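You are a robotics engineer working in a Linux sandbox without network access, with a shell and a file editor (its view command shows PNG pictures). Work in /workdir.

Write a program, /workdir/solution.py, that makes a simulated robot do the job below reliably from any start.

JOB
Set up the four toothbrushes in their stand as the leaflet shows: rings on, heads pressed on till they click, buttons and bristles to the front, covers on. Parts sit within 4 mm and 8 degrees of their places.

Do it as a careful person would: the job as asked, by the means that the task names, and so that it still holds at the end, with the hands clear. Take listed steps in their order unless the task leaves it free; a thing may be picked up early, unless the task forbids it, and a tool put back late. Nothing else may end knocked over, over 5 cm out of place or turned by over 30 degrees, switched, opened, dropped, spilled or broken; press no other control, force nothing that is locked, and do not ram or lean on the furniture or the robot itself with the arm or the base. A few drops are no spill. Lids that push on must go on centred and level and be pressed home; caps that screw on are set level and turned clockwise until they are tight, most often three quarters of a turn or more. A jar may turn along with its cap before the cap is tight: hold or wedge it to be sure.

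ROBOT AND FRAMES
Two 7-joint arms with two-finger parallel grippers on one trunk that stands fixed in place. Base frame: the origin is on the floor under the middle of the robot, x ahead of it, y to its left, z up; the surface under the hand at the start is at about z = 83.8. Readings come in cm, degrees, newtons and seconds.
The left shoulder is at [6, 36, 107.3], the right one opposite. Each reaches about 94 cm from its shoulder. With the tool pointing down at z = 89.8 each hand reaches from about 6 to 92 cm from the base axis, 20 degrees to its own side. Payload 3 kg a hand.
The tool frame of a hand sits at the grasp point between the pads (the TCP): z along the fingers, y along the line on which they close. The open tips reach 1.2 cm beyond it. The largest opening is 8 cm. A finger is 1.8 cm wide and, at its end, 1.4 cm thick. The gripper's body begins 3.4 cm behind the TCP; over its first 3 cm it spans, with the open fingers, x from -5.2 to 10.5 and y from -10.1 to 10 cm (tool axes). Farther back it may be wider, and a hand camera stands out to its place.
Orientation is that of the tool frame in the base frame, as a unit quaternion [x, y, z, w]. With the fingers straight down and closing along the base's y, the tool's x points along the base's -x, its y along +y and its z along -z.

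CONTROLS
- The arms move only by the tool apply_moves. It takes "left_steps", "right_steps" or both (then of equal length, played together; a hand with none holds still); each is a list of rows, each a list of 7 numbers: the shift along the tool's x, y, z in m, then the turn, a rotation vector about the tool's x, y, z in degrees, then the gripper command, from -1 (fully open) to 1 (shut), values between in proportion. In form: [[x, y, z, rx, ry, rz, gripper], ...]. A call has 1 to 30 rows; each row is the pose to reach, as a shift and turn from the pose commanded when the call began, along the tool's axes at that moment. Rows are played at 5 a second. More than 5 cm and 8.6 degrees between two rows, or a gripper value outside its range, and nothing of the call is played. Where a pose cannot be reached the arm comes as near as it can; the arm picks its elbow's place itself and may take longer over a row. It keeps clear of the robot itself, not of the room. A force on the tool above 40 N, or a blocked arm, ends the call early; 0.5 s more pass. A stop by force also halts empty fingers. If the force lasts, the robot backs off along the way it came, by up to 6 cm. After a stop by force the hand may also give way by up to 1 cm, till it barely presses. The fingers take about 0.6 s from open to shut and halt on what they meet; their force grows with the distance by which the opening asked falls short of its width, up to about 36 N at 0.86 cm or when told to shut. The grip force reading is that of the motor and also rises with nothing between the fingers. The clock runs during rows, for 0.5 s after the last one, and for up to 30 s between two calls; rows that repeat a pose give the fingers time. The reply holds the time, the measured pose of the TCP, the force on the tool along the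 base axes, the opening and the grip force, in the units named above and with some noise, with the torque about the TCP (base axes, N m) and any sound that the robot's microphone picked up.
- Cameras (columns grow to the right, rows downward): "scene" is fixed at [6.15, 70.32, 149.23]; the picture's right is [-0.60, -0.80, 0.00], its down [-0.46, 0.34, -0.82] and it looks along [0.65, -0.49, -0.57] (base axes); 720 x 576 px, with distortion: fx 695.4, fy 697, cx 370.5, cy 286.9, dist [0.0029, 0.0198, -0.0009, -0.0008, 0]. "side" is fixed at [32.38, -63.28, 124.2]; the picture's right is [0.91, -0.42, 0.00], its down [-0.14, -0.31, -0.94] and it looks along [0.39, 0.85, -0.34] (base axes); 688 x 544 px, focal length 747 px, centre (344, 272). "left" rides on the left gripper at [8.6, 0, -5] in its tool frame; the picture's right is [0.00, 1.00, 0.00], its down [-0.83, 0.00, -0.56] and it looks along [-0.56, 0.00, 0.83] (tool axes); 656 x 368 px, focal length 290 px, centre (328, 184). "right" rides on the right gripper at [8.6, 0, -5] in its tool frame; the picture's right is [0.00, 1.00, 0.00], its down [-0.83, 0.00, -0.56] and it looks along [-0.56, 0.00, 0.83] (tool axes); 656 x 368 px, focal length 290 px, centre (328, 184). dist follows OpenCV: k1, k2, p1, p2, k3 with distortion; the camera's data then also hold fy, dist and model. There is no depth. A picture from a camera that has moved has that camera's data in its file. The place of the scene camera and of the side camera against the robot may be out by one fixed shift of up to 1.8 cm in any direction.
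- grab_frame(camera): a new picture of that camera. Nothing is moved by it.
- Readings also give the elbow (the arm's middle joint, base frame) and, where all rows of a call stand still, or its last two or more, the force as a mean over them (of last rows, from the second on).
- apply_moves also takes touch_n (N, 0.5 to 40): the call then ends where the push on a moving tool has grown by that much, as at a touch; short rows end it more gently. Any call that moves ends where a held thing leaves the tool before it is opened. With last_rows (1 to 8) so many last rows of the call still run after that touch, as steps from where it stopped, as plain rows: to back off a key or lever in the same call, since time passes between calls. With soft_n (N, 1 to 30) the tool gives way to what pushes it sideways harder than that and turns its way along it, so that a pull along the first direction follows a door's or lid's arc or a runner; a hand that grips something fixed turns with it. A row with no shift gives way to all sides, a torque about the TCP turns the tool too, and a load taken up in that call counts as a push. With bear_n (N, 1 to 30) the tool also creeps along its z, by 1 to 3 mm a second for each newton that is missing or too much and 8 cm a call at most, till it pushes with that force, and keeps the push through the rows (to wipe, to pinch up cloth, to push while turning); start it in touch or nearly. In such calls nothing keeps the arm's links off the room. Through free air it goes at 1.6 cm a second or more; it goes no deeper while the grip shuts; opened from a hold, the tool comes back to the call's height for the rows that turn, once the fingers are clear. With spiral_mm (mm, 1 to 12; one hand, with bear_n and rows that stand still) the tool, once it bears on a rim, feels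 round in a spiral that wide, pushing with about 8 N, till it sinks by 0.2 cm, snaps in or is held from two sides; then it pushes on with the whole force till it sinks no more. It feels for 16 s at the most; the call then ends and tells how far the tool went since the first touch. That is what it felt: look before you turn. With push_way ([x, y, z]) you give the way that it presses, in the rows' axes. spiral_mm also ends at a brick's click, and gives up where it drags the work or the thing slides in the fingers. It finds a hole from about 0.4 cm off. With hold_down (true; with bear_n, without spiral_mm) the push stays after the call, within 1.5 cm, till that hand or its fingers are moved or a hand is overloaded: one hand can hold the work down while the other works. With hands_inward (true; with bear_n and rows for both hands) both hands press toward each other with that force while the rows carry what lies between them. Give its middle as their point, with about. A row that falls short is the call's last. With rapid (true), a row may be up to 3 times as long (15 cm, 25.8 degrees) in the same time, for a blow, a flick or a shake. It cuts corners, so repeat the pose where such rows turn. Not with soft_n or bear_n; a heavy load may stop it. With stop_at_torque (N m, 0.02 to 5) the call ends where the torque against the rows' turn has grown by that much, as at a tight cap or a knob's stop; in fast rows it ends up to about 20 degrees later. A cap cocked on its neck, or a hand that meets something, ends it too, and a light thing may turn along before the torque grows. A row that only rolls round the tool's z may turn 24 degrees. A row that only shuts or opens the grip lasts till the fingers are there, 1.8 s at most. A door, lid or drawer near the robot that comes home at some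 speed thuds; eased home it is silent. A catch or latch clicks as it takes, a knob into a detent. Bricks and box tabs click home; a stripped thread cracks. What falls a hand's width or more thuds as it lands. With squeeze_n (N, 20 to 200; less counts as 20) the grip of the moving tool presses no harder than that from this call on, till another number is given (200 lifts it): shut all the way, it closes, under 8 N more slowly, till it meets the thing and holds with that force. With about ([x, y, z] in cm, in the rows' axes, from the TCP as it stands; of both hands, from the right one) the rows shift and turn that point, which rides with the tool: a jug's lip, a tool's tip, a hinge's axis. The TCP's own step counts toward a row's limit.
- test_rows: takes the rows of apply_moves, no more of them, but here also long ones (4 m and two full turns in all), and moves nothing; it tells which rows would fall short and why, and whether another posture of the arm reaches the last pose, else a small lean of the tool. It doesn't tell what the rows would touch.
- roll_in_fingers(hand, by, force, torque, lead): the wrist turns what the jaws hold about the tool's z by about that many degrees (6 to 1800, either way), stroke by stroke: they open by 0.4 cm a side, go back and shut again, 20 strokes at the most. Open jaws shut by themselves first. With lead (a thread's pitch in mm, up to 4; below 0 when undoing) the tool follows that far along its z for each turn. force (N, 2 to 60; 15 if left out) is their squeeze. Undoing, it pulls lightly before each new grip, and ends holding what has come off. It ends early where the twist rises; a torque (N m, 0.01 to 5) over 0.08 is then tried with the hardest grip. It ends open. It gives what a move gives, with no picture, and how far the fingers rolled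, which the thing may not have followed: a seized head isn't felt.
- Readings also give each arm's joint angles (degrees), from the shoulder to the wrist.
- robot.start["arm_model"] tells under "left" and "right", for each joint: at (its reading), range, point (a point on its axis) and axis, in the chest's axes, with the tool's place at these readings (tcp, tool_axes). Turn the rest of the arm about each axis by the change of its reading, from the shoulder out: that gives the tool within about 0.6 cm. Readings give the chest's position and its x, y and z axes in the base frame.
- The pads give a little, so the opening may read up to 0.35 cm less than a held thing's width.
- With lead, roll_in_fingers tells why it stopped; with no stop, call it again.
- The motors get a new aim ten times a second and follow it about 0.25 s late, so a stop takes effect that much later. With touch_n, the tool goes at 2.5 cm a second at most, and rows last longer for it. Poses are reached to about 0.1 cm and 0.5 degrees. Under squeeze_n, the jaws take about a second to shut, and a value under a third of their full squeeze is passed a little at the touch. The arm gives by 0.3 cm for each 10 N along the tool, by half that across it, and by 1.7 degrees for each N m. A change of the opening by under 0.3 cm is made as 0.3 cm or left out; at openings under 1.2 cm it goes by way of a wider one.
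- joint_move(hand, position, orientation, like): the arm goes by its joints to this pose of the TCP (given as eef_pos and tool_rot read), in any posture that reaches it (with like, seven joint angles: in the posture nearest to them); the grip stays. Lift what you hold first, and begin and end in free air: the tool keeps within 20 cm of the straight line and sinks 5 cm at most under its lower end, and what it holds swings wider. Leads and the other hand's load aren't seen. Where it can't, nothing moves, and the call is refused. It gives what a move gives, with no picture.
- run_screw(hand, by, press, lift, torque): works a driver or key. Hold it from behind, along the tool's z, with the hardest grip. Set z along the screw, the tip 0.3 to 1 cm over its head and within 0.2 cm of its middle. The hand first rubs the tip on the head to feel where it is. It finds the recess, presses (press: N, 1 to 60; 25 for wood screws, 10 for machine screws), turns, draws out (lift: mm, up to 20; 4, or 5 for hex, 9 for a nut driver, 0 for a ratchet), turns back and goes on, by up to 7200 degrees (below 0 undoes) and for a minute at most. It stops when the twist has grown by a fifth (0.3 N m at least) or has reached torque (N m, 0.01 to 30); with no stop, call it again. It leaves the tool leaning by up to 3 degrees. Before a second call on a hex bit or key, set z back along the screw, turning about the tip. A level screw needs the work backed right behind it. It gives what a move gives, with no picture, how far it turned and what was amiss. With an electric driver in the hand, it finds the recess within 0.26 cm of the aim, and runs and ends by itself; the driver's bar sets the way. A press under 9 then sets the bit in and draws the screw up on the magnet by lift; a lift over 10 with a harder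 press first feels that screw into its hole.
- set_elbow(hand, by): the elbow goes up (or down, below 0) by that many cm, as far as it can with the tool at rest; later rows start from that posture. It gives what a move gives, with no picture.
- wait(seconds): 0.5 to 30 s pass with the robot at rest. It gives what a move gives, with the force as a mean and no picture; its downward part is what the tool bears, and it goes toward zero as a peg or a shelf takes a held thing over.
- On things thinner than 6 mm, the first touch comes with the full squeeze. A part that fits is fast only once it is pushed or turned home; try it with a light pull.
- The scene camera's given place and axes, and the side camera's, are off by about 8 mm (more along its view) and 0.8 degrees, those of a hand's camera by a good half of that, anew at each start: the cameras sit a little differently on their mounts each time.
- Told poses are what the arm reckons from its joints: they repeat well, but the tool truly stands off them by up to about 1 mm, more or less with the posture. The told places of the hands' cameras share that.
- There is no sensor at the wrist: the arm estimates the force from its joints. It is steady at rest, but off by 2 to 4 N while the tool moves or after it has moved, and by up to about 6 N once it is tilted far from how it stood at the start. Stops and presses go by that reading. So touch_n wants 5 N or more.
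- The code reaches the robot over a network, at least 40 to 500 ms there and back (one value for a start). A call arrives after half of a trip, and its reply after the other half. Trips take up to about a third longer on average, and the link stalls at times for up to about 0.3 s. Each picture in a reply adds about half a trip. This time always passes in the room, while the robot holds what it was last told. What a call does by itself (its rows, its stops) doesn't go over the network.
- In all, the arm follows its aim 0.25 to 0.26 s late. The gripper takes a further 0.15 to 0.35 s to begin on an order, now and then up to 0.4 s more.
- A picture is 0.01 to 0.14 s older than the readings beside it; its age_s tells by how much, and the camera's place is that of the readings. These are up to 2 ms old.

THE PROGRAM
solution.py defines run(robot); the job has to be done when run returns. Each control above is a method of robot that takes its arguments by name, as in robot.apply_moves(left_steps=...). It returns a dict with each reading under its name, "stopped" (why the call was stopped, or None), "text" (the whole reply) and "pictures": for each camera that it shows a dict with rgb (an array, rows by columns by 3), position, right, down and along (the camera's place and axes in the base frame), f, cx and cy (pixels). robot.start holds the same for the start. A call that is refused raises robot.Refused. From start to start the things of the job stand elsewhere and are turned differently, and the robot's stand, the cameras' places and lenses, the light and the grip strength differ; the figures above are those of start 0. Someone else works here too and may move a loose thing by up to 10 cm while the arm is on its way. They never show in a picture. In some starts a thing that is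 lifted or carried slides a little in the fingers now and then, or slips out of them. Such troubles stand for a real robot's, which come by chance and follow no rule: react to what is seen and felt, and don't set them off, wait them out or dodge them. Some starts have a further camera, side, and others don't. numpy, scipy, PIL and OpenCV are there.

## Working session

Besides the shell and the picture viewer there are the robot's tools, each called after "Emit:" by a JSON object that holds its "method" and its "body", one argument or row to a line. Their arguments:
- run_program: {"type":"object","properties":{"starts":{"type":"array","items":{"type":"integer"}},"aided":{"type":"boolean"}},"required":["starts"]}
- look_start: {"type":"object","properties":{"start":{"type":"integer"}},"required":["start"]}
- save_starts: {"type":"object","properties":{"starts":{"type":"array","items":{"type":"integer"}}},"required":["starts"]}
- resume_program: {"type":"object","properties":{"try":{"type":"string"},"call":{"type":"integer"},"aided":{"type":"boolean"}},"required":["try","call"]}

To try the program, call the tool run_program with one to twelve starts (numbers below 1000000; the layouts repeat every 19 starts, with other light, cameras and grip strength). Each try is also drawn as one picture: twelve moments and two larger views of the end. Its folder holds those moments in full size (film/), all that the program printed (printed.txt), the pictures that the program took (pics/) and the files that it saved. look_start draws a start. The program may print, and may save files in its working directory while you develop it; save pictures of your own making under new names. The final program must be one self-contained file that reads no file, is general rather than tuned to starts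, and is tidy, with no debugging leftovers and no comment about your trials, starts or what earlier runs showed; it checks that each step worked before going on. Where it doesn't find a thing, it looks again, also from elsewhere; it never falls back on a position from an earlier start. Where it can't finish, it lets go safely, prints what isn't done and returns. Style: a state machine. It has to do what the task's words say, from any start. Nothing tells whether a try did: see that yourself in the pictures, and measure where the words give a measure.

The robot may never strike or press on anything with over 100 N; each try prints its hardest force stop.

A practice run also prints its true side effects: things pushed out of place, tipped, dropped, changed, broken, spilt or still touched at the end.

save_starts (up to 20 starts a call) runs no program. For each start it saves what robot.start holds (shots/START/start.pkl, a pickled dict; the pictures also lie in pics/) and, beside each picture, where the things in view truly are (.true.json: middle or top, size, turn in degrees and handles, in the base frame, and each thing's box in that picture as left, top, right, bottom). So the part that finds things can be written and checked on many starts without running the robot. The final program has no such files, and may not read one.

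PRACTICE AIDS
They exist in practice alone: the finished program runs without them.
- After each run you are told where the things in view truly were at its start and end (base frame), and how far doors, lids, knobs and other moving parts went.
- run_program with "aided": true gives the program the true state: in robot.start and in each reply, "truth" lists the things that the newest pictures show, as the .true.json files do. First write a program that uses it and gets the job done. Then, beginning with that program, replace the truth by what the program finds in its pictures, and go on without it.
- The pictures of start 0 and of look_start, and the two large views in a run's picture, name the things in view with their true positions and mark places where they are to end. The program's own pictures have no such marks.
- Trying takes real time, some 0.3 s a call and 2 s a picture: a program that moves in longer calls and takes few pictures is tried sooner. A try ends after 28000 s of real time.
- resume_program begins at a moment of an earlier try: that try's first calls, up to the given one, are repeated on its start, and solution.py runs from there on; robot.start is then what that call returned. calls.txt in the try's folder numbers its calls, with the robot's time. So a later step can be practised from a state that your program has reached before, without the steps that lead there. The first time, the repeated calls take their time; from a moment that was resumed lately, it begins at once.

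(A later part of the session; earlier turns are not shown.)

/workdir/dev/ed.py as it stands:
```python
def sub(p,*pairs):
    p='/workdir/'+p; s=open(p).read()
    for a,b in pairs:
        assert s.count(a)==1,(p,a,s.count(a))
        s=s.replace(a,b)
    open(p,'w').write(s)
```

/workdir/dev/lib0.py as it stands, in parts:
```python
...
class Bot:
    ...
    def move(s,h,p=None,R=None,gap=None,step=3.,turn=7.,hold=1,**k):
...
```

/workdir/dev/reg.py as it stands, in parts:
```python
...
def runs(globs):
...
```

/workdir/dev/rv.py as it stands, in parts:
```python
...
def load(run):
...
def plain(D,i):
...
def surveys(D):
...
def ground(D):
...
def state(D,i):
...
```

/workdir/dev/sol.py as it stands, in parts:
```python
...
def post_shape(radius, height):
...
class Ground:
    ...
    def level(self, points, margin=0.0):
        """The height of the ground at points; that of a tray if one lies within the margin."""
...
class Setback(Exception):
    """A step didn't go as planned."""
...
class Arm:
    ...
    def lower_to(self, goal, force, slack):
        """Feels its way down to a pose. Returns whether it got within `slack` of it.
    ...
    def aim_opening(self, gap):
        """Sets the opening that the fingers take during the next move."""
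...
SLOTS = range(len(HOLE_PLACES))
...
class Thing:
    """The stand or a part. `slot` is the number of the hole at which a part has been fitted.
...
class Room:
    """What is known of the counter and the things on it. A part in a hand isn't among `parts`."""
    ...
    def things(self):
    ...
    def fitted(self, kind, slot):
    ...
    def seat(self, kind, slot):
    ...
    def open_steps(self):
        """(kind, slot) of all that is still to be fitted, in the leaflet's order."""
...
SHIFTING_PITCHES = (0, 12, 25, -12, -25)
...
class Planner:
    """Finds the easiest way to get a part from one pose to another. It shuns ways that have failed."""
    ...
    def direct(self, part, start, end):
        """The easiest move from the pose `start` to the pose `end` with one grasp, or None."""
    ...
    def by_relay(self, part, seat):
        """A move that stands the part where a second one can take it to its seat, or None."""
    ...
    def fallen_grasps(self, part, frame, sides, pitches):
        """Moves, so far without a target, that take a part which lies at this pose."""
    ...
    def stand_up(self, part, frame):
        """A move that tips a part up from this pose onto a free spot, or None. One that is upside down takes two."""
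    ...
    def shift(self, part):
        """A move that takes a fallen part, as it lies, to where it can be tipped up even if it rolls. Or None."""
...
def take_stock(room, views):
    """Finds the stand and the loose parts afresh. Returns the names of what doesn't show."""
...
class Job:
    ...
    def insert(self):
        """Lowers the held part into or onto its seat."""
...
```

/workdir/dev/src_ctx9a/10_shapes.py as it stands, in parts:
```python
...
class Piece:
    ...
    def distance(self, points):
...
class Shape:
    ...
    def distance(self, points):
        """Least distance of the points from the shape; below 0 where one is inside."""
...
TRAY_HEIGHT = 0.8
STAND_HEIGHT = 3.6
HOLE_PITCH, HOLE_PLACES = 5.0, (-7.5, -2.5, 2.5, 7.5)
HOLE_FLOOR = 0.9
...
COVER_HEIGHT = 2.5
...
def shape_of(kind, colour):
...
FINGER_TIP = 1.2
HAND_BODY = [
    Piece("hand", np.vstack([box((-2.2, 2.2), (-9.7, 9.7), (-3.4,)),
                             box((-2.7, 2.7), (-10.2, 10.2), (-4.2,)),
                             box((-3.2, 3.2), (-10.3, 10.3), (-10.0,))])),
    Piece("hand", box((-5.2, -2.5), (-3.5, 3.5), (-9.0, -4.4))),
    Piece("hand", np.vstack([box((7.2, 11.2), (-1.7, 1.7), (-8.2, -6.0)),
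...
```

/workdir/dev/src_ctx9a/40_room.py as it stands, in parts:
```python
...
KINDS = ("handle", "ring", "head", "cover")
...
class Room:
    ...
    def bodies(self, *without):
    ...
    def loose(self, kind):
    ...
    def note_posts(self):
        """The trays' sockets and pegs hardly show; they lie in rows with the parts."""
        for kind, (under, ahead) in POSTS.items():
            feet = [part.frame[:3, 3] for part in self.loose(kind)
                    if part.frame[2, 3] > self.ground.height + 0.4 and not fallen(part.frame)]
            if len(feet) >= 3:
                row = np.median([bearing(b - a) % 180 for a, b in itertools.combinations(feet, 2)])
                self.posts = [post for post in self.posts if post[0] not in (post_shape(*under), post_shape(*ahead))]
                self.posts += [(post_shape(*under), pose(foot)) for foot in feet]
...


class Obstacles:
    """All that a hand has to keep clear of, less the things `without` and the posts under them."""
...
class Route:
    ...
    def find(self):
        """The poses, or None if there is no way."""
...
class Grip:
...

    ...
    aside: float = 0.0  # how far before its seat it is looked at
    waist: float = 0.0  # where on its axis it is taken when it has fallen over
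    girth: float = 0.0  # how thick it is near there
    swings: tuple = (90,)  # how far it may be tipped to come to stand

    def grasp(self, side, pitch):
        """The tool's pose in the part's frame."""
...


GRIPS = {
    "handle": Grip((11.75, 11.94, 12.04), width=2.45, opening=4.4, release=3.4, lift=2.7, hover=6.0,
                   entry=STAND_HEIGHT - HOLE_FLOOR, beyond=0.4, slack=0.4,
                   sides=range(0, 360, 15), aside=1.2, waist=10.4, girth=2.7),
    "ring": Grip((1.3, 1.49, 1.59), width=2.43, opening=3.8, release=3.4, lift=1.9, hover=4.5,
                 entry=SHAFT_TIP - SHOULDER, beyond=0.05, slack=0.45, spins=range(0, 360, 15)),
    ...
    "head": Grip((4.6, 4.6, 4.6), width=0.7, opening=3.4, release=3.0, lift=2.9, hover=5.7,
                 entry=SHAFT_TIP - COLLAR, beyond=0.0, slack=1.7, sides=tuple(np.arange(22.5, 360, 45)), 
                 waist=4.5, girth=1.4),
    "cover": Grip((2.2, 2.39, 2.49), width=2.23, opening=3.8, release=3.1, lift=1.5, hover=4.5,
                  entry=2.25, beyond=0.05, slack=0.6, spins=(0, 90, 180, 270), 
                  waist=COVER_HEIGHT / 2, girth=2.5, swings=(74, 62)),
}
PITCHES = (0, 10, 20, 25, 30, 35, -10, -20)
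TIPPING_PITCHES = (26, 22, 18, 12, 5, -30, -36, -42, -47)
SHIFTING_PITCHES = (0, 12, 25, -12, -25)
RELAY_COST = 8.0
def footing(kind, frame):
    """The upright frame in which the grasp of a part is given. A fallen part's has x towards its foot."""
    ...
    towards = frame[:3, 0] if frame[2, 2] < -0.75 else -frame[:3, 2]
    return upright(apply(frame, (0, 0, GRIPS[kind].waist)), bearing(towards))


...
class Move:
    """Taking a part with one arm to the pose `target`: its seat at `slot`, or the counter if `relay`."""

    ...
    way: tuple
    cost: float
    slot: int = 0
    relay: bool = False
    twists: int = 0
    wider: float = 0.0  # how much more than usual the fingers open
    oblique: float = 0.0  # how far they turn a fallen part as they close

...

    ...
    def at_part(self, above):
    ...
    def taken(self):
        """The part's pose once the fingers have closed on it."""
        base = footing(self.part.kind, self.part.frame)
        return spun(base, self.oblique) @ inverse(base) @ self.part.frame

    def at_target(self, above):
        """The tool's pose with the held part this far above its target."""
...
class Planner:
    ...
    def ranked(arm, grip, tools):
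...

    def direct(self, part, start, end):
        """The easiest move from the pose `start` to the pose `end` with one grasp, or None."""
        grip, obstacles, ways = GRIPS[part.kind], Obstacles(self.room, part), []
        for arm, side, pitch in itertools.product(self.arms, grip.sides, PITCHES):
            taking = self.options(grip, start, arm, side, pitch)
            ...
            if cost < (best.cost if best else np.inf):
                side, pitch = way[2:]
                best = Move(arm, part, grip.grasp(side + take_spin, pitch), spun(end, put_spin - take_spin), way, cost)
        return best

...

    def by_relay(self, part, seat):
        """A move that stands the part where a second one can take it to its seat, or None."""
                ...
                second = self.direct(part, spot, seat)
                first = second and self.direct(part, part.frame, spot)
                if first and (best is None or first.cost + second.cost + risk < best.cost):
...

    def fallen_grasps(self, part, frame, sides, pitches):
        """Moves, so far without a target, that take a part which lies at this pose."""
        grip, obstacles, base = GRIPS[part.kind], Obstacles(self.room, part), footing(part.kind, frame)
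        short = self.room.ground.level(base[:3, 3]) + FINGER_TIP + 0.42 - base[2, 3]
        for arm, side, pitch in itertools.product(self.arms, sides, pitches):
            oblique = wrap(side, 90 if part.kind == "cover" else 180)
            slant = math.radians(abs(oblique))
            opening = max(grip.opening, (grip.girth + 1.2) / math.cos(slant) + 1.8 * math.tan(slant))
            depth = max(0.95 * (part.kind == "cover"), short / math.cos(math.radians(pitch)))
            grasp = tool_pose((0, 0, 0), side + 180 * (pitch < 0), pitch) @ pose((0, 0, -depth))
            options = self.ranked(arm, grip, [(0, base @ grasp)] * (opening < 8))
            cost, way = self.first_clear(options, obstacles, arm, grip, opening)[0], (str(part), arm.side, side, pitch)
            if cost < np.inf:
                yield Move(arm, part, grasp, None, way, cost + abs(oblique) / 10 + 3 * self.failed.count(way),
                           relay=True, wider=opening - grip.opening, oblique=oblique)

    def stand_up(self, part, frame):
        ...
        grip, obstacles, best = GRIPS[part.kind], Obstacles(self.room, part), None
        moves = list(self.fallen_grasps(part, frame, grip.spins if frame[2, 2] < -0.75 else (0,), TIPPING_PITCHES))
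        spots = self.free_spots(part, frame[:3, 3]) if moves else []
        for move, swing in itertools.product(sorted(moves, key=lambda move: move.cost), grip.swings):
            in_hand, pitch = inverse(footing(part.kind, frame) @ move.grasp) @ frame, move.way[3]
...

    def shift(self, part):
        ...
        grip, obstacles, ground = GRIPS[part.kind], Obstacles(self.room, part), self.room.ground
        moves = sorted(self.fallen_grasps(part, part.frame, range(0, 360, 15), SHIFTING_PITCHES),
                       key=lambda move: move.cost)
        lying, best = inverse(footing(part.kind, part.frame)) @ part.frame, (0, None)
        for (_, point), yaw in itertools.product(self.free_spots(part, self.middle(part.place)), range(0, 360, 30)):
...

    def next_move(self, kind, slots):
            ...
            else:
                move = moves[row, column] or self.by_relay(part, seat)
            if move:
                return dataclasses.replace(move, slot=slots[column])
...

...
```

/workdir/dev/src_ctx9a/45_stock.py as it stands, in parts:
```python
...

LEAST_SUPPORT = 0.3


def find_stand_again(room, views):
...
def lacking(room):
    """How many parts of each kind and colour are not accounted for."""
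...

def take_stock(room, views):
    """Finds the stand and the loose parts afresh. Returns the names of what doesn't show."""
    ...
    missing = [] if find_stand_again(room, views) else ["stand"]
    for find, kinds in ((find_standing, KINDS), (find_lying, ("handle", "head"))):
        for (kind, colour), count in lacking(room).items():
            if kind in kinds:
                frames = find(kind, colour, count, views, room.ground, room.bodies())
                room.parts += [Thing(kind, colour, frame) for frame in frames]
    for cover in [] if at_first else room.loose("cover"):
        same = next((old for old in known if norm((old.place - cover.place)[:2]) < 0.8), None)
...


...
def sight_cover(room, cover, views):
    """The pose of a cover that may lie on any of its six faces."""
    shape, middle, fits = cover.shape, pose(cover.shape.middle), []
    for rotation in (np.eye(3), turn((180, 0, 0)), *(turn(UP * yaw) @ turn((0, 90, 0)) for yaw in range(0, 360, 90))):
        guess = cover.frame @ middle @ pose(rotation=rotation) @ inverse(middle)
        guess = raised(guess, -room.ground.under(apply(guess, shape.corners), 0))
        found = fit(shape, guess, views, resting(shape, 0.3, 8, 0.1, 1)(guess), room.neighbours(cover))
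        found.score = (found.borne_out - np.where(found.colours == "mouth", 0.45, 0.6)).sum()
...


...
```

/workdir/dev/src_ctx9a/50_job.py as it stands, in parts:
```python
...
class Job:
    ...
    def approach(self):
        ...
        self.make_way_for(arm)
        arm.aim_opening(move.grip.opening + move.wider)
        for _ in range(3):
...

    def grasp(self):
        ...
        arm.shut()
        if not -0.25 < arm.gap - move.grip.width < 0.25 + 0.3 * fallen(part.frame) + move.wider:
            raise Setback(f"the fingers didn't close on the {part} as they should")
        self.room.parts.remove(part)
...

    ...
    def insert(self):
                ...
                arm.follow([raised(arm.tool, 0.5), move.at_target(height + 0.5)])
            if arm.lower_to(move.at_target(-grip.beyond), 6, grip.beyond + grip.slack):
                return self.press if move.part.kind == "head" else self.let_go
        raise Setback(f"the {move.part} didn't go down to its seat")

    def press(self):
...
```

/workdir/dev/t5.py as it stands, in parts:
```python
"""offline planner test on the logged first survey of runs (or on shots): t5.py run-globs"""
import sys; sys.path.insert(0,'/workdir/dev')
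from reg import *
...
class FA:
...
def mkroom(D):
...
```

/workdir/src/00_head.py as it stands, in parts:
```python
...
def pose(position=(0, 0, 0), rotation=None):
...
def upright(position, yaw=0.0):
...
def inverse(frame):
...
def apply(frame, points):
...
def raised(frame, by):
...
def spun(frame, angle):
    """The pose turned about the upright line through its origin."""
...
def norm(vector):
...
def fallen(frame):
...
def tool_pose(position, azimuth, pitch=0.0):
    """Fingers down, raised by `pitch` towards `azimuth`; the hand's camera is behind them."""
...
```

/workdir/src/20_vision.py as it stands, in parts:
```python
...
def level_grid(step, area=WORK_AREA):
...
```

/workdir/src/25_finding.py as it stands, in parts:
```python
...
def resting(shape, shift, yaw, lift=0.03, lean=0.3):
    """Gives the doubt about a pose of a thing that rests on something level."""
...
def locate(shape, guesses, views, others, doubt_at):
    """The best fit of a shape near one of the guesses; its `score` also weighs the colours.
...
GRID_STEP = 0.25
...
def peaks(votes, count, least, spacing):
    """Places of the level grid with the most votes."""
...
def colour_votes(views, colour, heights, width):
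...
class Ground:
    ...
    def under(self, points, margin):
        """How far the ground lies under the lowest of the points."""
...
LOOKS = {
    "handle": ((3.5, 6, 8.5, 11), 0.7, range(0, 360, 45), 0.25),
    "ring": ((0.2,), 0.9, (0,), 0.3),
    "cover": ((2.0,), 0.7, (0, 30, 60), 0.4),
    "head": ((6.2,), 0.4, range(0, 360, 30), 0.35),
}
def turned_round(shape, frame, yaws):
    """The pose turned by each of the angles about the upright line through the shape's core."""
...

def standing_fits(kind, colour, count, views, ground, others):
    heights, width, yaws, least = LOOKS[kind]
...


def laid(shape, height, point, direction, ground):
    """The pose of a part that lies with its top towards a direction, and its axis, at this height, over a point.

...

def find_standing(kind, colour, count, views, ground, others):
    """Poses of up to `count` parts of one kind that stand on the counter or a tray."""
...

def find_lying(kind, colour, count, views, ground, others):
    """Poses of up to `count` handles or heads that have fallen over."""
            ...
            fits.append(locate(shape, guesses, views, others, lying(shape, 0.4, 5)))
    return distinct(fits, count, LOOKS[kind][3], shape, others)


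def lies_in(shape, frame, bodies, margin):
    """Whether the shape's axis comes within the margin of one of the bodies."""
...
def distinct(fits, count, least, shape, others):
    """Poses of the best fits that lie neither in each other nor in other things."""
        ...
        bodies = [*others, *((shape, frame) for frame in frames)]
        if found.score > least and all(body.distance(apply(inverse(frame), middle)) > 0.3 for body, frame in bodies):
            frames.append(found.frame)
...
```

```bash
cd /workdir && export OMP_NUM_THREADS=1 && python3 - <<'E'
import sys,re; sys.path.insert(0,'/workdir/dev')
from ed import sub
sub('src/25_finding.py',
('''    return distinct(fits, count, LOOKS[kind][3], shape, others)


def lies_in''','''    if kind == "head":  # its bristles may be hidden, so its outline has to show well
        return distinct([found for found in fits if found.support > 0.72], count, 0.15, shape, others)
    return distinct(fits, count, LOOKS[kind][3], shape, others)


def lies_in'''))
E
python3 dev/build.py; cat dev/t5.py | head -30; cat > dev/fp.py <<'E'
"""plan for the fallen/stray parts of logged surveys: fp.py RUN:idx ..."""
import sys; sys.path.insert(0,'/workdir/dev')
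from t5 import *
import copy,os
for spec in sys.argv[1:]:
    run,i0=spec.split(':'); i0=int(i0); f=f'/tmp/room_{run}_{i0}.pkl'
    if os.path.exists(f) and not os.environ.get('NEW'):
        R=Room(); st=pickle.load(open(f,'rb')); vars(R.ground).update(st['g']); R.backdrop=st['b']; R.posts=[(post_shape(a,b),fr) for a,b,fr in st['posts']]
        for k,c,fr,s in st['t']:
            if k=='stand': R.stand=Thing(k,c,fr)
            else: R.parts.append(Thing(k,c,fr,s))
    else:
        D=load(run); R=mkroom(D); R2,a,v=state(D,i0); R2.posts=R.posts; R=R2; R.ground=copy.copy(R.ground); print('missing',take_stock(R,[plain(D,i) for i in range(i0,i0+12)]))
        pickle.dump(dict(g=vars(R.ground),b=R.backdrop,t=[(t.kind,t.colour,t.frame,t.slot) for t in R.things()],posts=[(float(s.corners[:,:2].max().round(3)),float(s.corners[:,2].max().round(3)),fr) for s,fr in R.posts]),open(f,'wb'))
    A=[FA('left'),FA('right')]
    for p in [p for p in R.parts if p.slot is None and (fallen(p.frame) or os.environ.get('KIND')==p.kind)]:
        t0=time.process_time(); P=Planner(R,A,[]); loc=inverse(R.stand.frame)@p.frame
        if fallen(p.frame):
            m=P.stand_up(p,p.frame); how='up'
            if not m: m=P.shift(p); how='shift'
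            n=len(list(P.fallen_grasps(p,p.frame,range(0,360,15),SHIFTING_PITCHES)))
        else:
            sl=[s for s in SLOTS if R.colours[p.kind][s]==p.colour and not R.fitted(p.kind,s)][0]; m=P.direct(p,p.frame,R.seat(p.kind,sl)); how='direct'; n=0
            if not m: m=P.by_relay(p,R.seat(p.kind,sl)); how='relay'
        print(spec,p,'at',p.frame[:3,3].round(1),'stand frame',loc[:3,3].round(1),loc[:3,2].round(2),'->',(how,m.way,round(m.cost,1)) if m else 'NONE','grasps',n,'cpu%.0f'%(time.process_time()-t0),flush=True)
E
python3 dev/fp.py 029_start43:138 029_start48:82 026_start0:143; for r in 38 46; do grep -h "take_stock" runs/029_start$r/dev.txt | cut -c1-250 | head -8; done
```

```text
"""offline planner test on the logged first survey of runs (or on shots): t5.py run-globs"""
import sys; sys.path.insert(0,'/workdir/dev')
from reg import *
import os
class FA:
    span=property(lambda s:s.gap)
    def __init__(s,side):
        s.side=side; s.sign=1 if side=='left' else -1; s.shoulder=np.array([6,36*s.sign,107.3]); s.load=None; s.gap=8
        s.tool=tool_pose((61,52*s.sign,111),0,-12)
    def held_body(s): return (s.load.shape, s.tool@s.in_hand)
def dbg(R,a,goal):
    O=Obstacles(R)
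    for t in (a.tool,goal):
        P=Posture(a.shoulder,t); print('   ',t[:3,3],bearing(t[:3,1])-90,'stretch',P.stretch,'roll',P.roll,P.possible,'clear',O.in_passing(a,t),P.distance(O.points))
def mkroom(D):
    i=next(i for i,l in enumerate(D['log']) if l['state']=='approach'); R,a,v=state(D,i); R.note_posts(); return R
def play(R,name,paths=None):
    A=[FA('left'),FA('right')]; out=[]; t0=time.process_time(); tr=0
    while R.open_steps():
        kind=R.open_steps()[0][0]; m=Planner(R,A,[]).next_move(kind,[sl for k,sl in R.open_steps() if k==kind])
        if not m: out.append(kind+' NONE'); break
        a=m.arm; o=[x for x in A if x is not a][0]; o.tool=FA(o.side).tool; p=m.part; g=m.grip; a.gap=g.opening; fl=''
        hov=m.at_part(g.hover); t1=time.process_time()
        if not Route(R,a,hov).find(): fl+='!go'; dbg(R,a,hov)
        R.parts.remove(p); a.load=p; a.in_hand=inverse(m.at_part(0))@p.frame; a.gap=g.width; a.tool=m.at_part(g.lift)
        goal=m.before_target(); rt=Route(R,a,goal); r=rt.find(); tr+=time.process_time()-t1
        if not r: fl+='!carry'; dbg(R,a,goal)
        else:
            P=paced([a.tool,*r],1.1 if kind=='handle' else 1.8); C=[apply(x@a.in_hand,p.shape.corners) for x in P]
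            Z=np.array([R.ground.under(c,0) for c in C]); fl+=f" n{len(Z)} z{Z.min():.1f}/{np.median(Z):.1f}/{Z.max():.1f}"+(' HIGH' if len(r)<5 else '')
missing ['yellow ring']
029_start43:138 head at [74.  19.2 84.7] stand frame [4.3 7.3 0.9] [0.45 0.89 0.11] -> NONE grasps 0 cpu3
missing []
029_start48:82 head at [75.8 28.4 87.5] stand frame [  4.6 -16.4   3.7] [-0.21  0.96  0.17] -> ('shift', ('head', 'left', 165, -12), np.float64(2.8)) grasps 9 cpu10
missing []
026_start0:143 teal handle at [66.  51.7 86.1] stand frame [ 18.7 -24.    2.3] [-0.87  0.49 -0.01] -> ('shift', ('teal handle', 'left', 165, 0), np.float64(2.7)) grasps 7 cpu2
026_start0:143 head at [73.   9.8 84.9] stand frame [-10.4   6.9   1.1] [0.87 0.49 0.01] -> ('shift', ('head', 'right', 150, 12), np.float64(6.3)) grasps 2 cpu14
    take_stock #11 missing [] st[68.1 21.5 83.8]146 ha[74.3 46.4 84.6]181 ha[74.  59.7 84.6]181 ha[74.4 39.9 84.6]183 ha[74.1 53.1 84.6]181 ri[65.1 52.9 84.7]347 ri[65.3 39.7 84.6]16 ri[65.  59.5 84.6]13 ri[65.2 46.3 84.6]342 he[75.1  1.2 84.6]175 he
    take_stock #33 missing [] ha[69.2 47.  86. ]106F TRUE handle[71.3 39.8 85.9]/91
    take_stock #48 missing [] ha[70.3 53.3 86. ]90F TRUE handle[70.4 45.8 85.9]/90
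    take_stock #60 missing [] ha[70.3 53.3 86. ]90F TRUE handle[70.4 45.8 85.9]/90
    take_stock #73 missing [] ha[70.3 53.3 86. ]90F TRUE handle[70.4 45.8 85.9]/90
    take_stock #11 missing [] st[73.4 16.2 83.8]201 ha[77.  39.7 84.6]176 ha[78.3 52.8 84.6]173 ha[76.4 33.1 84.6]175 ha[77.7 46.3 84.6]175 ri[68.7 47.1 84.6]340 ri[67.5 34.  84.6]1 ri[69.3 53.7 84.6]6 ri[68.1 40.5 84.6]353 he[77.3 -2.5 84.6]183 he[ 
    take_stock #24 missing [] st[73.4 16.2 83.8]201 ha[77.  39.7 84.6]176 ha[78.3 52.8 84.6]174 ha[76.4 33.1 83.8]305 ri[68.7 47.1 84.6]12 ri[67.5 33.9 84.6]359 ri[69.3 53.7 84.6]5 ri[68.1 40.5 84.6]349 he[77.3 -2.5 84.6]184 he[ 78.2 -15.7  84.6]152 
    take_stock #38 missing [] ha[77.1 39.7 84.6]176 ha[78.3 52.8 84.6]173 ha[76.4 33.1 83.8]309 ha[73.2 42.7 86. ]77F TRUE handle[71.5 35.4 85.9]/90
    take_stock #51 missing [] ha[77.1 39.7 84.6]176 ha[78.3 52.8 84.6]173 ha[76.5 33.1 83.8]60 ha[73.1 42.7 86. ]77F TRUE handle[71.5 35.4 85.9]/90
    take_stock #64 missing [] ha[77.  39.7 84.6]176 ha[78.3 52.8 84.6]173 ha[76.4 33.1 83.8]306 ha[73.1 42.7 86. ]77F TRUE handle[71.5 35.4 85.9]/90
    take_stock #78 missing [] ha[77.  39.7 84.6]176 ha[78.3 52.8 84.6]174 ha[76.4 33.1 83.8]304 ha[73.1 42.7 86. ]77F TRUE handle[71.5 35.4 85.9]/90
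    take_stock #92 missing [] ha[77.1 39.7 84.6]176 ha[78.3 52.8 84.6]173 ha[76.4 33.1 83.9]311 ha[73.1 42.7 86. ]77F TRUE handle[71.5 35.4 85.9]/90
    take_stock #105 missing [] ha[77.  39.7 84.6]176 ha[78.3 52.8 84.6]173 ha[76.4 33.1 83.8]306 ha[73.1 42.7 86. ]77F TRUE handle[71.5 35.4 85.9]/90
```

```bash
cd /workdir && export OMP_NUM_THREADS=1 && cat > /tmp/c.py <<'E'
import sys; sys.path.insert(0,'/workdir/dev')
from reg import *
for name,D in runs(['029_start43','029_start46']):
    for S in surveys(D)[1:]:
        T={t['name']:t for i in S for t in D['log'][i]['truth'] if 'ring' in t['name'] and t['centre'][2]<95}
        R,a,v=state(D,S[0]); print(name,S[0],len(S),len(R.open_steps()),[(n.split()[0],t['centre'],t['tilt']) for n,t in T.items()])
E
python3 /tmp/c.py | cut -c1-220; grep -h "!!" runs/029_start46/dev.txt | cut -c1-120
```

```text
029_start43 22 12 13 [('yellow', [69.0, 59.3, 85.0], 0), ('red', [67.2, 46.2, 85.0], 0), ('green', [69.9, 65.9, 85.0], 0), ('orange', [68.1, 52.8, 85.0], 0)]
029_start43 37 12 13 [('yellow', [69.0, 59.3, 85.0], 0), ('red', [67.2, 46.2, 85.0], 0), ('green', [69.9, 65.9, 85.0], 0), ('orange', [68.1, 52.8, 85.0], 0)]
029_start43 59 24 10 [('yellow', [71.5, 36.5, 87.8], 0), ('red', [67.3, 46.2, 85.0], 0)]
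029_start43 87 24 9 [('yellow', [71.5, 36.5, 87.8], 0)]
029_start43 112 24 9 [('yellow', [71.5, 36.5, 87.8], 0)]
029_start43 138 24 9 [('yellow', [71.5, 36.5, 87.8], 0)]
029_start43 173 24 6 [('yellow', [71.5, 36.5, 87.8], 0)]
029_start46 13 12 16 [('yellow', [68.7, 47.1, 85.0], 0), ('red', [67.4, 33.9, 85.0], 0), ('green', [69.3, 53.7, 85.0], 0), ('orange', [68.0, 40.5, 85.0], 0)]
029_start46 27 12 16 [('yellow', [68.7, 47.1, 85.0], 0), ('red', [67.4, 33.9, 85.0], 0), ('green', [69.3, 53.7, 85.0], 0), ('orange', [68.0, 40.5, 85.0], 0)]
029_start46 40 12 16 [('yellow', [68.7, 47.1, 85.0], 0), ('red', [67.4, 33.9, 85.0], 0), ('green', [69.3, 53.7, 85.0], 0), ('orange', [68.0, 40.5, 85.0], 0)]
029_start46 53 12 16 [('yellow', [68.7, 47.1, 85.0], 0), ('red', [67.4, 33.9, 85.0], 0), ('green', [69.3, 53.7, 85.0], 0), ('orange', [68.0, 40.5, 85.0], 0)]
029_start46 67 12 16 [('yellow', [68.7, 47.1, 85.0], 0), ('red', [67.4, 33.9, 85.0], 0), ('green', [69.3, 53.7, 85.0], 0), ('orange', [68.0, 40.5, 85.0], 0)]
029_start46 81 12 16 [('yellow', [68.7, 47.1, 85.0], 0), ('red', [67.4, 33.9, 85.0], 0), ('green', [69.3, 53.7, 85.0], 0), ('orange', [68.0, 40.5, 85.0], 0)]
029_start46 94 12 16 [('yellow', [68.7, 47.1, 85.0], 0), ('red', [67.4, 33.9, 85.0], 0), ('green', [69.3, 53.7, 85.0], 0), ('orange', [68.0, 40.5, 85.0], 0)]
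029_start46 112 12 14 [('yellow', [68.7, 47.1, 85.0], 0), ('red', [67.4, 33.9, 85.0], 0), ('green', [69.3, 53.7, 85.0], 0), ('orange', [68.0, 40.5, 85.0], 0)]
029_start46 125 12 14 [('yellow', [68.7, 47.1, 85.0], 0), ('red', [67.4, 33.9, 85.0], 0), ('green', [69.3, 53.7, 85.0], 0), ('orange', [68.0, 40.5, 85.0], 0)]
029_start46 142 12 13 [('yellow', [66.5, 28.3, 84.2], 0), ('green', [69.3, 53.7, 85.0], 0), ('orange', [68.0, 40.5, 85.0], 0)]
029_start46 155 12 13 [('yellow', [66.5, 28.3, 84.2], 0), ('green', [69.3, 53.7, 85.0], 0), ('orange', [68.0, 40.5, 85.0], 0)]
029_start46 168 12 13 [('yellow', [66.5, 28.3, 84.2], 0), ('green', [69.3, 53.7, 85.0], 0), ('orange', [68.0, 40.5, 85.0], 0)]
  !! grasp Setback('the fingers met something on their way down to the pink handle')
  !! grasp Setback('the fingers met something on their way down to the pink handle')
  !! approach Setback('the pink handle is no longer where it was')
  !! approach Setback('there is no clear way for the left hand')
  !! approach Setback('the pink handle is no longer where it was')
  !! grasp Setback('the fingers met something on their way down to the pink handle')
  !! choose Setback('no handle that is still needed was found within reach')
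  !! choose Setback('no handle that is still needed was found within reach')
  !! choose Setback('no ring that is still needed was found within reach')
  !! choose Setback('no ring that is still needed was found within reach')
```

```bash
cd /workdir && export OMP_NUM_THREADS=1 && python3 - <<'E'
import sys,re; sys.path.insert(0,'/workdir/dev')
from ed import sub
sub('src/40_room.py',
('''    waist: float = 0.0  # where on its axis it is taken when it has fallen over
    girth: float = 0.0  # how thick it is near there
''','''    waists: tuple = ()  # where on its axis it may be taken when it has fallen over; the first is the best
    girth: float = 0.0  # how thick it is there at the most
'''),
('''entry=STAND_HEIGHT - HOLE_FLOOR, beyond=0.4, slack=0.4,
                   sides=range(0, 360, 15), aside=1.2, waist=10.4, girth=2.7),''',
'''entry=STAND_HEIGHT - HOLE_FLOOR, beyond=0.7, slack=0.4, sides=range(0, 360, 15), aside=1.2,
                   waists=(10.4, 9.0, 7.6, 6.2, 4.8, 3.4), girth=2.7),'''),
('''sides=tuple(np.arange(22.5, 360, 45)), 
                 waist=4.5, girth=1.4),''','''sides=tuple(np.arange(22.5, 360, 45)),
                 waists=(4.5, 1.4), girth=1.7),'''),
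('''spins=(0, 90, 180, 270), 
                  waist=COVER_HEIGHT / 2,''','''spins=(0, 90, 180, 270),
                  waists=(COVER_HEIGHT / 2,),'''),
('''PITCHES = (0, 10, 20, 25, 30, 35, -10, -20)
''','''PITCHES = (0, 10, 20, 25, 30, 35, -10, -20)
STEEP_PITCHES = (45, -32, -45)
'''),
('SHIFTING_PITCHES = (0, 12, 25, -12, -25)','SHIFTING_PITCHES = (0, 12, 25, -12, -25, -38)'),
('GRIPS[kind].waist)','GRIPS[kind].waists[0])'),
('''    cost: float
    slot: int = 0
''','''    cost: float
    opening: float
    slot: int = 0
'''),
('''    wider: float = 0.0  # how much more than usual the fingers open
''',''),
('''        base = footing(self.part.kind, self.part.frame)
        return spun(base, self.oblique) @ inverse(base) @ self.part.frame
''','''        pivot = self.at_part(0) @ pose((0, 0, FINGER_TIP / 2))
        return spun(pivot, self.oblique) @ inverse(pivot) @ self.part.frame
'''),
('''    def direct(self, part, start, end):''','''    def direct(self, part, start, end, pitches=PITCHES):'''),
('itertools.product(self.arms, grip.sides, PITCHES)','itertools.product(self.arms, grip.sides, pitches)'),
('''                side, pitch = way[2:]
                best = Move(arm, part, grip.grasp(side + take_spin, pitch), spun(end, put_spin - take_spin), way, cost)
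''','''                grasp = grip.grasp(way[2] + take_spin, way[3])
                best = Move(arm, part, grasp, spun(end, put_spin - take_spin), way, cost, grip.opening)
'''),
('''    def by_relay(self, part, seat):''','''    def by_relay(self, part, seat, pitches):'''),
('self.direct(part, part.frame, spot)','self.direct(part, part.frame, spot, pitches)'),
('''    def fallen_grasps(self, part, frame, sides, pitches):
        """Moves, so far without a target, that take a part which lies at this pose."""
        grip, obstacles, base = GRIPS[part.kind], Obstacles(self.room, part), footing(part.kind, frame)
        short = self.room.ground.level(base[:3, 3]) + FINGER_TIP + 0.42 - base[2, 3]
''','''    def fallen_grasps(self, part, frame, waist, sides, pitches):
        """Moves, so far without a target, that take a part which lies at this pose; the cheapest first."""
        grip, obstacles, base = GRIPS[part.kind], Obstacles(self.room, part), footing(part.kind, frame)
        point, moves = apply(frame, (0, 0, waist)), []
        short = min(self.room.ground.level(point, 2.5), point[2] - 0.5) + FINGER_TIP + 0.42 - point[2]
'''),
('''max(grip.opening, (grip.girth + 1.2) / math.cos(slant) + 1.8 * math.tan(slant))''','''(grip.girth + 1.1) / math.cos(slant) + 1.8 * math.tan(slant)'''),
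('''tool_pose((0, 0, 0), side + 180''','''tool_pose(apply(inverse(base), point), side + 180'''),
('''                yield Move(arm, part, grasp, None, way, cost + abs(oblique) / 10 + 3 * self.failed.count(way),
                           relay=True, wider=opening - grip.opening, oblique=oblique)
''','''                cost += abs(oblique) / 10 + 3 * self.failed.count(way)
                moves.append(Move(arm, part, grasp, None, way, cost, opening, relay=True, oblique=oblique))
        return sorted(moves, key=lambda move: move.cost)
'''),
('''        moves = list(self.fallen_grasps(part, frame, grip.spins if frame[2, 2] < -0.75 else (0,), TIPPING_PITCHES))
''','''        sides = grip.spins if frame[2, 2] < -0.75 else (0,)
        moves = self.fallen_grasps(part, frame, grip.waists[0], sides, TIPPING_PITCHES)
'''),
('itertools.product(sorted(moves, key=lambda move: move.cost), grip.swings)','itertools.product(moves, grip.swings)'),
('''        moves = sorted(self.fallen_grasps(part, part.frame, range(0, 360, 15), SHIFTING_PITCHES),
                       key=lambda move: move.cost)
''','''        grasps = (self.fallen_grasps(part, part.frame, waist, range(0, 360, 15), SHIFTING_PITCHES)
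                  for waist in grip.waists)
        moves = next(filter(None, grasps), [])
'''),
('''                move = moves[row, column] or self.by_relay(part, seat)
''','''                move = (moves[row, column] or self.by_relay(part, seat, PITCHES)
                        or self.by_relay(part, seat, STEEP_PITCHES))
'''),
)
sub('src/50_job.py',
('arm.aim_opening(move.grip.opening + move.wider)','arm.aim_opening(move.opening)'),
('''        if not -0.25 < arm.gap - move.grip.width < 0.25 + 0.3 * fallen(part.frame) + move.wider:
''','''        if not move.grip.width - 0.25 < arm.gap < (move.opening - 0.5 if fallen(part.frame) else move.grip.width + 0.25):
'''),
('''            if arm.lower_to(move.at_target(-grip.beyond), 6, grip.beyond + grip.slack):
''','''            if arm.lower_to(move.at_target(-grip.beyond), 6, grip.beyond + grip.slack):
                if move.part.kind == "handle" and (move.at_target(0) - arm.tool)[2, 3] > 0.5:
                    raise Setback(f"the {move.part} didn't meet the floor of its hole")
'''),
)
E
grep -h "touch_n" runs/028_start3[0-2]/dev.txt | head -24 | cut -c1-170
```

```text
      play t=111.9 {'touch_n': 6} n=18 at [80.52 63.15 96.47] left [ 0.    0.04 -0.1 ] F [ 1.8  1.8 -3.6] gap 4.41 heard '' 
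      play t=134.8 {'touch_n': 6} n=12 at [74.1  29.   96.61] left [ 0.02 -0.    0.39] F [ 0.8  0.6 -1.6] gap 2.47 heard '' row 12 (left hand): TOUCH
      play t=150.5 {'touch_n': 6} n=18 at [79.65 49.91 96.51] left [-0.03 -0.02  0.04] F [-2.2 -0.6 -2.1] gap 4.37 heard '' 
      play t=167.8 {'touch_n': 6} n=12 at [74.74 33.92 96.63] left [ 0.02 -0.06  0.44] F [ 1.2  0.  -2.2] gap 2.47 heard '' row 12 (left hand): TOUCH
      play t=181.9 {'touch_n': 6} n=18 at [80.11 56.49 96.61] left [ 0.02 -0.02  0.05] F [ 1.   0.3 -1.6] gap 4.37 heard '' 
      play t=208.0 {'touch_n': 6} n=12 at [72.9  19.14 96.71] left [0.04 0.07 0.48] F [ 0.3 -0.8 -2. ] gap 2.47 heard '' row 12 (left hand): TOUCH
      play t=222.1 {'touch_n': 6} n=18 at [79.27 43.38 96.54] left [-0.07  0.05  0.06] F [ 1.9  0.9 -4.1] gap 4.37 heard '' 
      play t=243.6 {'touch_n': 6} n=11 at [73.45 24.09 96.62] left [0.03 0.04 0.39] F [ 1.   1.1 -2.7] gap 2.47 heard '' row 11 (left hand): TOUCH
      play t=263.2 {'touch_n': 6} n=13 at [68.82 42.21 85.89] left [ 0.03 -0.03 -0.05] F [-0.7  0.9 -1.9] gap 3.76 heard '' 
      play t=279.1 {'touch_n': 6} n=11 at [74.1  29.04 97.96] left [0.   0.06 0.08] F [0.3 2.4 1.6] gap 2.43 heard '' 
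      play t=295.9 {'touch_n': 6} n=13 at [70.71 50.48 85.94] left [0.02 0.03 0.02] F [-0.5 -0.5 -2.2] gap 3.84 heard '' 
      play t=318.6 {'touch_n': 6} n=11 at [72.93 19.11 98.08] left [ 0.03 -0.05  0.12] F [1.4 2.8 1.1] gap 2.36 heard '' 
      play t=336.8 {'touch_n': 6} n=13 at [71.04 57.08 85.91] left [-0.04  0.03 -0.02] F [ 0.6  0.9 -2.9] gap 3.76 heard '' 
      play t=355.2 {'touch_n': 6} n=11 at [74.79 33.91 98.04] left [-0.02 -0.01  0.13] F [-0.8  0.7 -0.9] gap 2.36 heard '' 
      play t=371.3 {'touch_n': 6} n=13 at [71.4  63.77 85.88] left [-0.05  0.09 -0.03] F [-0.3  0.5 -2. ] gap 3.76 heard '' 
      play t=395.4 {'touch_n': 6} n=11 at [73.61 23.95 98.01] left [-0.01 -0.08  0.06] F [-0.7  0.4  0.4] gap 2.39 heard '' 
      play t=412.2 {'touch_n': 6} n=17 at [ 77.1  -12.52  89.18] left [0.05 0.06 0.  ] F [ 1.7  0.6 -1.2] gap 3.42 heard '' 
      play t=436.4 {'touch_n': 6} n=9 at [ 74.96  34.02 103.33] left [0.04 0.02 1.24] F [ 1.1  0.  -2.7] gap 0.72 heard '' row 7 (left hand): TOUCH
      play t=441.6 {'touch_n': 30} n=21 at [ 75.01  33.95 102.1 ] left [ 0.09 -0.05  1.81] F [ 1.4  2.6 25.1] gap 0.72 heard 'snap' 
      play t=459.6 {'touch_n': 6} n=17 at [77.98  0.7  89.06] left [-0.02  0.05 -0.07] F [-0.3  1.3 -2.7] gap 3.42 heard '' 
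      play t=474.5 {'touch_n': 6} n=9 at [ 72.91  19.11 102.56] left [ 0.08 -0.01  0.56] F [-1.1  0.2 -1.5] gap 0.68 heard '' row 9 (left hand): TOUCH
      play t=478.5 {'touch_n': 30} n=16 at [ 72.98  19.01 102.  ] left [ 0.15 -0.11  1.8 ] F [-1.5  1.  24. ] gap 0.68 heard 'snap' 
      play t=497.8 {'touch_n': 6} n=17 at [78.33  7.42 89.07] left [-0.03  0.02 -0.06] F [ 0.3  2.1 -2.5] gap 3.38 heard '' 
      play t=518.0 {'touch_n': 6} n=9 at [ 73.69  24.21 102.6 ] left [0.03 0.02 0.67] F [-0.5  0.8 -1.1] gap 0.68 heard '' row 9 (left hand): TOUCH
```

```bash
cd /workdir && export OMP_NUM_THREADS=1 && python3 - <<'E'
import sys,re; sys.path.insert(0,'/workdir/dev')
from ed import sub
sub('src/40_room.py',
('beyond=0.7, slack=0.4, sides','beyond=0.6, slack=0.4, sides'),
('release=3.4, lift=2.7,','release=3.4, lift=2.9,'),
('''            options = self.ranked(arm, grip, [(0, base @ grasp)] * (opening < 8))
''','''            points = apply(inverse(base @ grasp) @ frame, part.shape.cloud)
            fits = opening < 8 and min(piece.distance(points).min() for piece in HAND_BODY) > 0.2
            options = self.ranked(arm, grip, [(0, base @ grasp)] if fits else [])
'''),
('''            feet = [part.frame[:3, 3] for part in self.loose(kind)
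                    if part.frame[2, 3] > self.ground.height + 0.4 and not fallen(part.frame)]
            if len(feet) >= 3:
''','''            feet = [part.frame[:3, 3] for part in self.loose(kind)
                    if self.ground.level(part.place) > self.ground.height and not fallen(part.frame)]
            known = sum(norm(foot - frame[:3, 3]) < 0.8 for foot in feet for _, frame in self.posts)
            if len(feet) >= 3 and known < 2:
'''),
)
sub('src/50_job.py',('[2, 3] > 0.5:','[2, 3] > 0.45:'))
s=open('src/25_finding.py').read()
a=s.index('def standing_fits('); b=s.index('def laid(')
s=s[:a]+'''def standing_places(kind, colour, count, views, ground, stand):
    """Points over which a part's colour shows: on the counter or a tray, then on top of the stand."""
    heights, width = LOOKS[kind][:2]
    votes = colour_votes(views, colour, ground.height + TRAY_HEIGHT + np.array(heights), width)
    for place in peaks(votes, count + 5, 0.06, 2.0):
        yield np.array([*place, ground.level(place)])
    if stand is not None and kind in ("ring", "cover"):
        votes = colour_votes(views, colour, ground.height + STAND_HEIGHT + np.array(heights), width)
        votes[(np.abs((level_grid(GRID_STEP) - stand[:2, 3]) @ stand[:2, :2]) > STAND_HALF).any(-1)] = 0
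        for place in peaks(votes, 3, 0.06, 2.0):
            yield np.array([*place, ground.height + STAND_HEIGHT])


'''+s[b:]
a=s.index('def find_standing('); b=s.index('def find_lying(')
s=s[:a]+'''def find_standing(kind, colour, count, views, ground, others, stand=None):
    """Poses of up to `count` parts of one kind that stand upright. `stand` is the stand's pose."""
    shape, fits, (yaws, least) = shape_of(kind, colour), [], LOOKS[kind][2:]
    for point in standing_places(kind, colour, count, views, ground, stand):
        guesses = turned_round(shape, pose(point - shape.core * [1, 1, 0]), yaws)
        fits.append(locate(shape, guesses, views, others, resting(shape, 0.4, 4 if kind == "head" else 15)))
        if len(distinct(fits, count, least + 0.12, shape, others)) == count:
            break
    return distinct(fits, count, least, shape, others)


'''+s[b:]
s=s.replace('''middle)) > 0.3 for body, frame in bodies''','''middle)) > 0.2 for body, frame in bodies''')
open('src/25_finding.py','w').write(s)
sub('src/10_shapes.py',('STAND_HEIGHT = 3.6\n','STAND_HALF, STAND_HEIGHT = (3.5, 10.4), 3.6\n'))
sub('src/45_stock.py',
('''def take_stock(room, views):''','''def note_seated(room, views):
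    """Notes parts that have dropped onto their own seats. A handle or a head counts as loose there."""
    for kind, slot in room.open_steps():
        if room.base(kind, slot):
            part = Thing(kind, room.colours[kind][slot], None, None if kind in ("handle", "head") else slot)
            seat = raised(room.seat(kind, slot), HEAD_PERCH * (kind == "head"))
            guesses = [spun(seat, yaw) for yaw in (LOOKS[kind][2] if part.slot is None else (0,))]
            found = locate(part.shape, guesses, views, room.bodies(), resting(part.shape, 0.15, 10, lift=0.25))
            if found.score > LOOKS[kind][3]:
                part.frame = found.frame
                room.parts.append(part)


def take_stock(room, views):'''),
('''    for find, kinds in ((find_standing, KINDS), (find_lying, ("handle", "head"))):
        for (kind, colour), count in lacking(room).items():
            if kind in kinds:
                frames = find(kind, colour, count, views, room.ground, room.bodies())
                room.parts += [Thing(kind, colour, frame) for frame in frames]
''','''    note_seated(room, views)
    for (kind, colour), count in lacking(room).items():
        frames = find_standing(kind, colour, count, views, room.ground, room.bodies(), room.stand and room.stand.frame)
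        room.parts += [Thing(kind, colour, frame) for frame in frames]
    for (kind, colour), count in lacking(room).items():
        frames = find_lying(kind, colour, count, views, room.ground, room.bodies()) if kind in ("handle", "head") else []
        room.parts += [Thing(kind, colour, frame) for frame in frames]
'''),
('''        guess = raised(guess, -room.ground.under(apply(guess, shape.corners), 0))
''','''        guess = raised(guess, floor - apply(guess, shape.corners)[:, 2].min())
'''),
('''pose(cover.shape.middle), []
''','''pose(cover.shape.middle), []
    floor = apply(cover.frame, shape.corners)[:, 2].min()
'''),
('LEAST_SUPPORT = 0.3\n','LEAST_SUPPORT = 0.3\nHEAD_PERCH = 1.1  # how far above its seat a head rests on its shaft until it is pressed\n'),
)
E
python3 dev/build.py; grep -h "take_stock" runs/029_start41/dev.txt | cut -c1-60; grep -n "^!!\|  !!" runs/029_start41/dev.txt | cut -c1-120 | head -20
```

```text
    take_stock #11 missing [] st[71.7  6.9 83.8]169 ha[73.5 
    take_stock #30 missing [] ha[73.5 51.1 84.6]172 ha[70.  
    take_stock #45 missing [] ha[73.5 51.1 84.6]173 ha[71.2 
    take_stock #59 missing [] ha[73.5 51.1 84.6]172 ha[66.  
    take_stock #76 missing [] ha[73.5 51.1 84.6]172 ha[66.  
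    take_stock #89 missing [] ha[73.5 51.1 84.6]172 ha[66.  
    take_stock #102 missing [] ha[73.5 51.1 84.6]172 ha[66. 
    take_stock #117 missing [] ha[73.5 51.1 84.6]172 ha[66. 
    take_stock #133 missing [] ha[73.5 51.1 84.6]172 ha[71.8
    take_stock #154 missing [] ha[71.9 -2.  83.9]195 TRUE 
    take_stock #185 missing [] ha[71.9 -1.9 83.9]196 TRUE 
    take_stock #208 missing ['cover'] ha[71.9 -2.  83.8]195 
    take_stock #220 missing ['head', 'cover'] ha[71.9 -1.9 8
    take_stock #239 missing ['head', 'cover'] ha[71.9 -2.  8
    take_stock #251 missing ['head', 'cover'] ha[72.  -2.  8
35:  !! inspect Setback('not in place: teal handle, purple handle')
48:  !! survey Refused('it found no way there; nothing moved')
58:  !! carry Setback('there is no clear way for the left hand')
62:  !! carry Setback('there is no clear way for the left hand')
66:  !! carry Setback('there is no clear way for the left hand')
80:  !! grasp Setback('the fingers met something on their way down to the teal handle')
89:  !! grasp Setback('the fingers met something on their way down to the teal handle')
99:  !! carry Setback('there is no clear way for the left hand')
120:  !! grasp Setback('the fingers met something on their way down to the purple handle')
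278:  !! inspect Setback("the right arm didn't get through: it fell short")
```

```bash
cd /workdir && export OMP_NUM_THREADS=1 && (NEW=1 KIND=ring python3 dev/fp.py 029_start43:59 029_start46:142 029_start43:138 > /tmp/o1 2>&1 & (NEW=1 KIND=head python3 dev/fp.py 029_start41:209;  NEW=1 python3 dev/fp.py 029_start38:37 029_start46:27) > /tmp/o2 2>&1; wait; cat /tmp/o1 /tmp/o2)
```

```text
missing []
Traceback (most recent call last):
  File "/workdir/dev/fp.py", line 24, in <module>
    if not m: m=P.by_relay(p,R.seat(p.kind,sl)); how='relay'
                ~~~~~~~~~~^^^^^^^^^^^^^^^^^^^^^
TypeError: Planner.by_relay() missing 1 required positional argument: 'pitches'
missing ['head', 'cover']
missing []
Traceback (most recent call last):
  File "/workdir/dev/fp.py", line 21, in <module>
    n=len(list(P.fallen_grasps(p,p.frame,range(0,360,15),SHIFTING_PITCHES)))
               ~~~~~~~~~~~~~~~^^^^^^^^^^^^^^^^^^^^^^^^^^^^^^^^^^^^^^^^^^^^
TypeError: Planner.fallen_grasps() missing 1 required positional argument: 'pitches'
```

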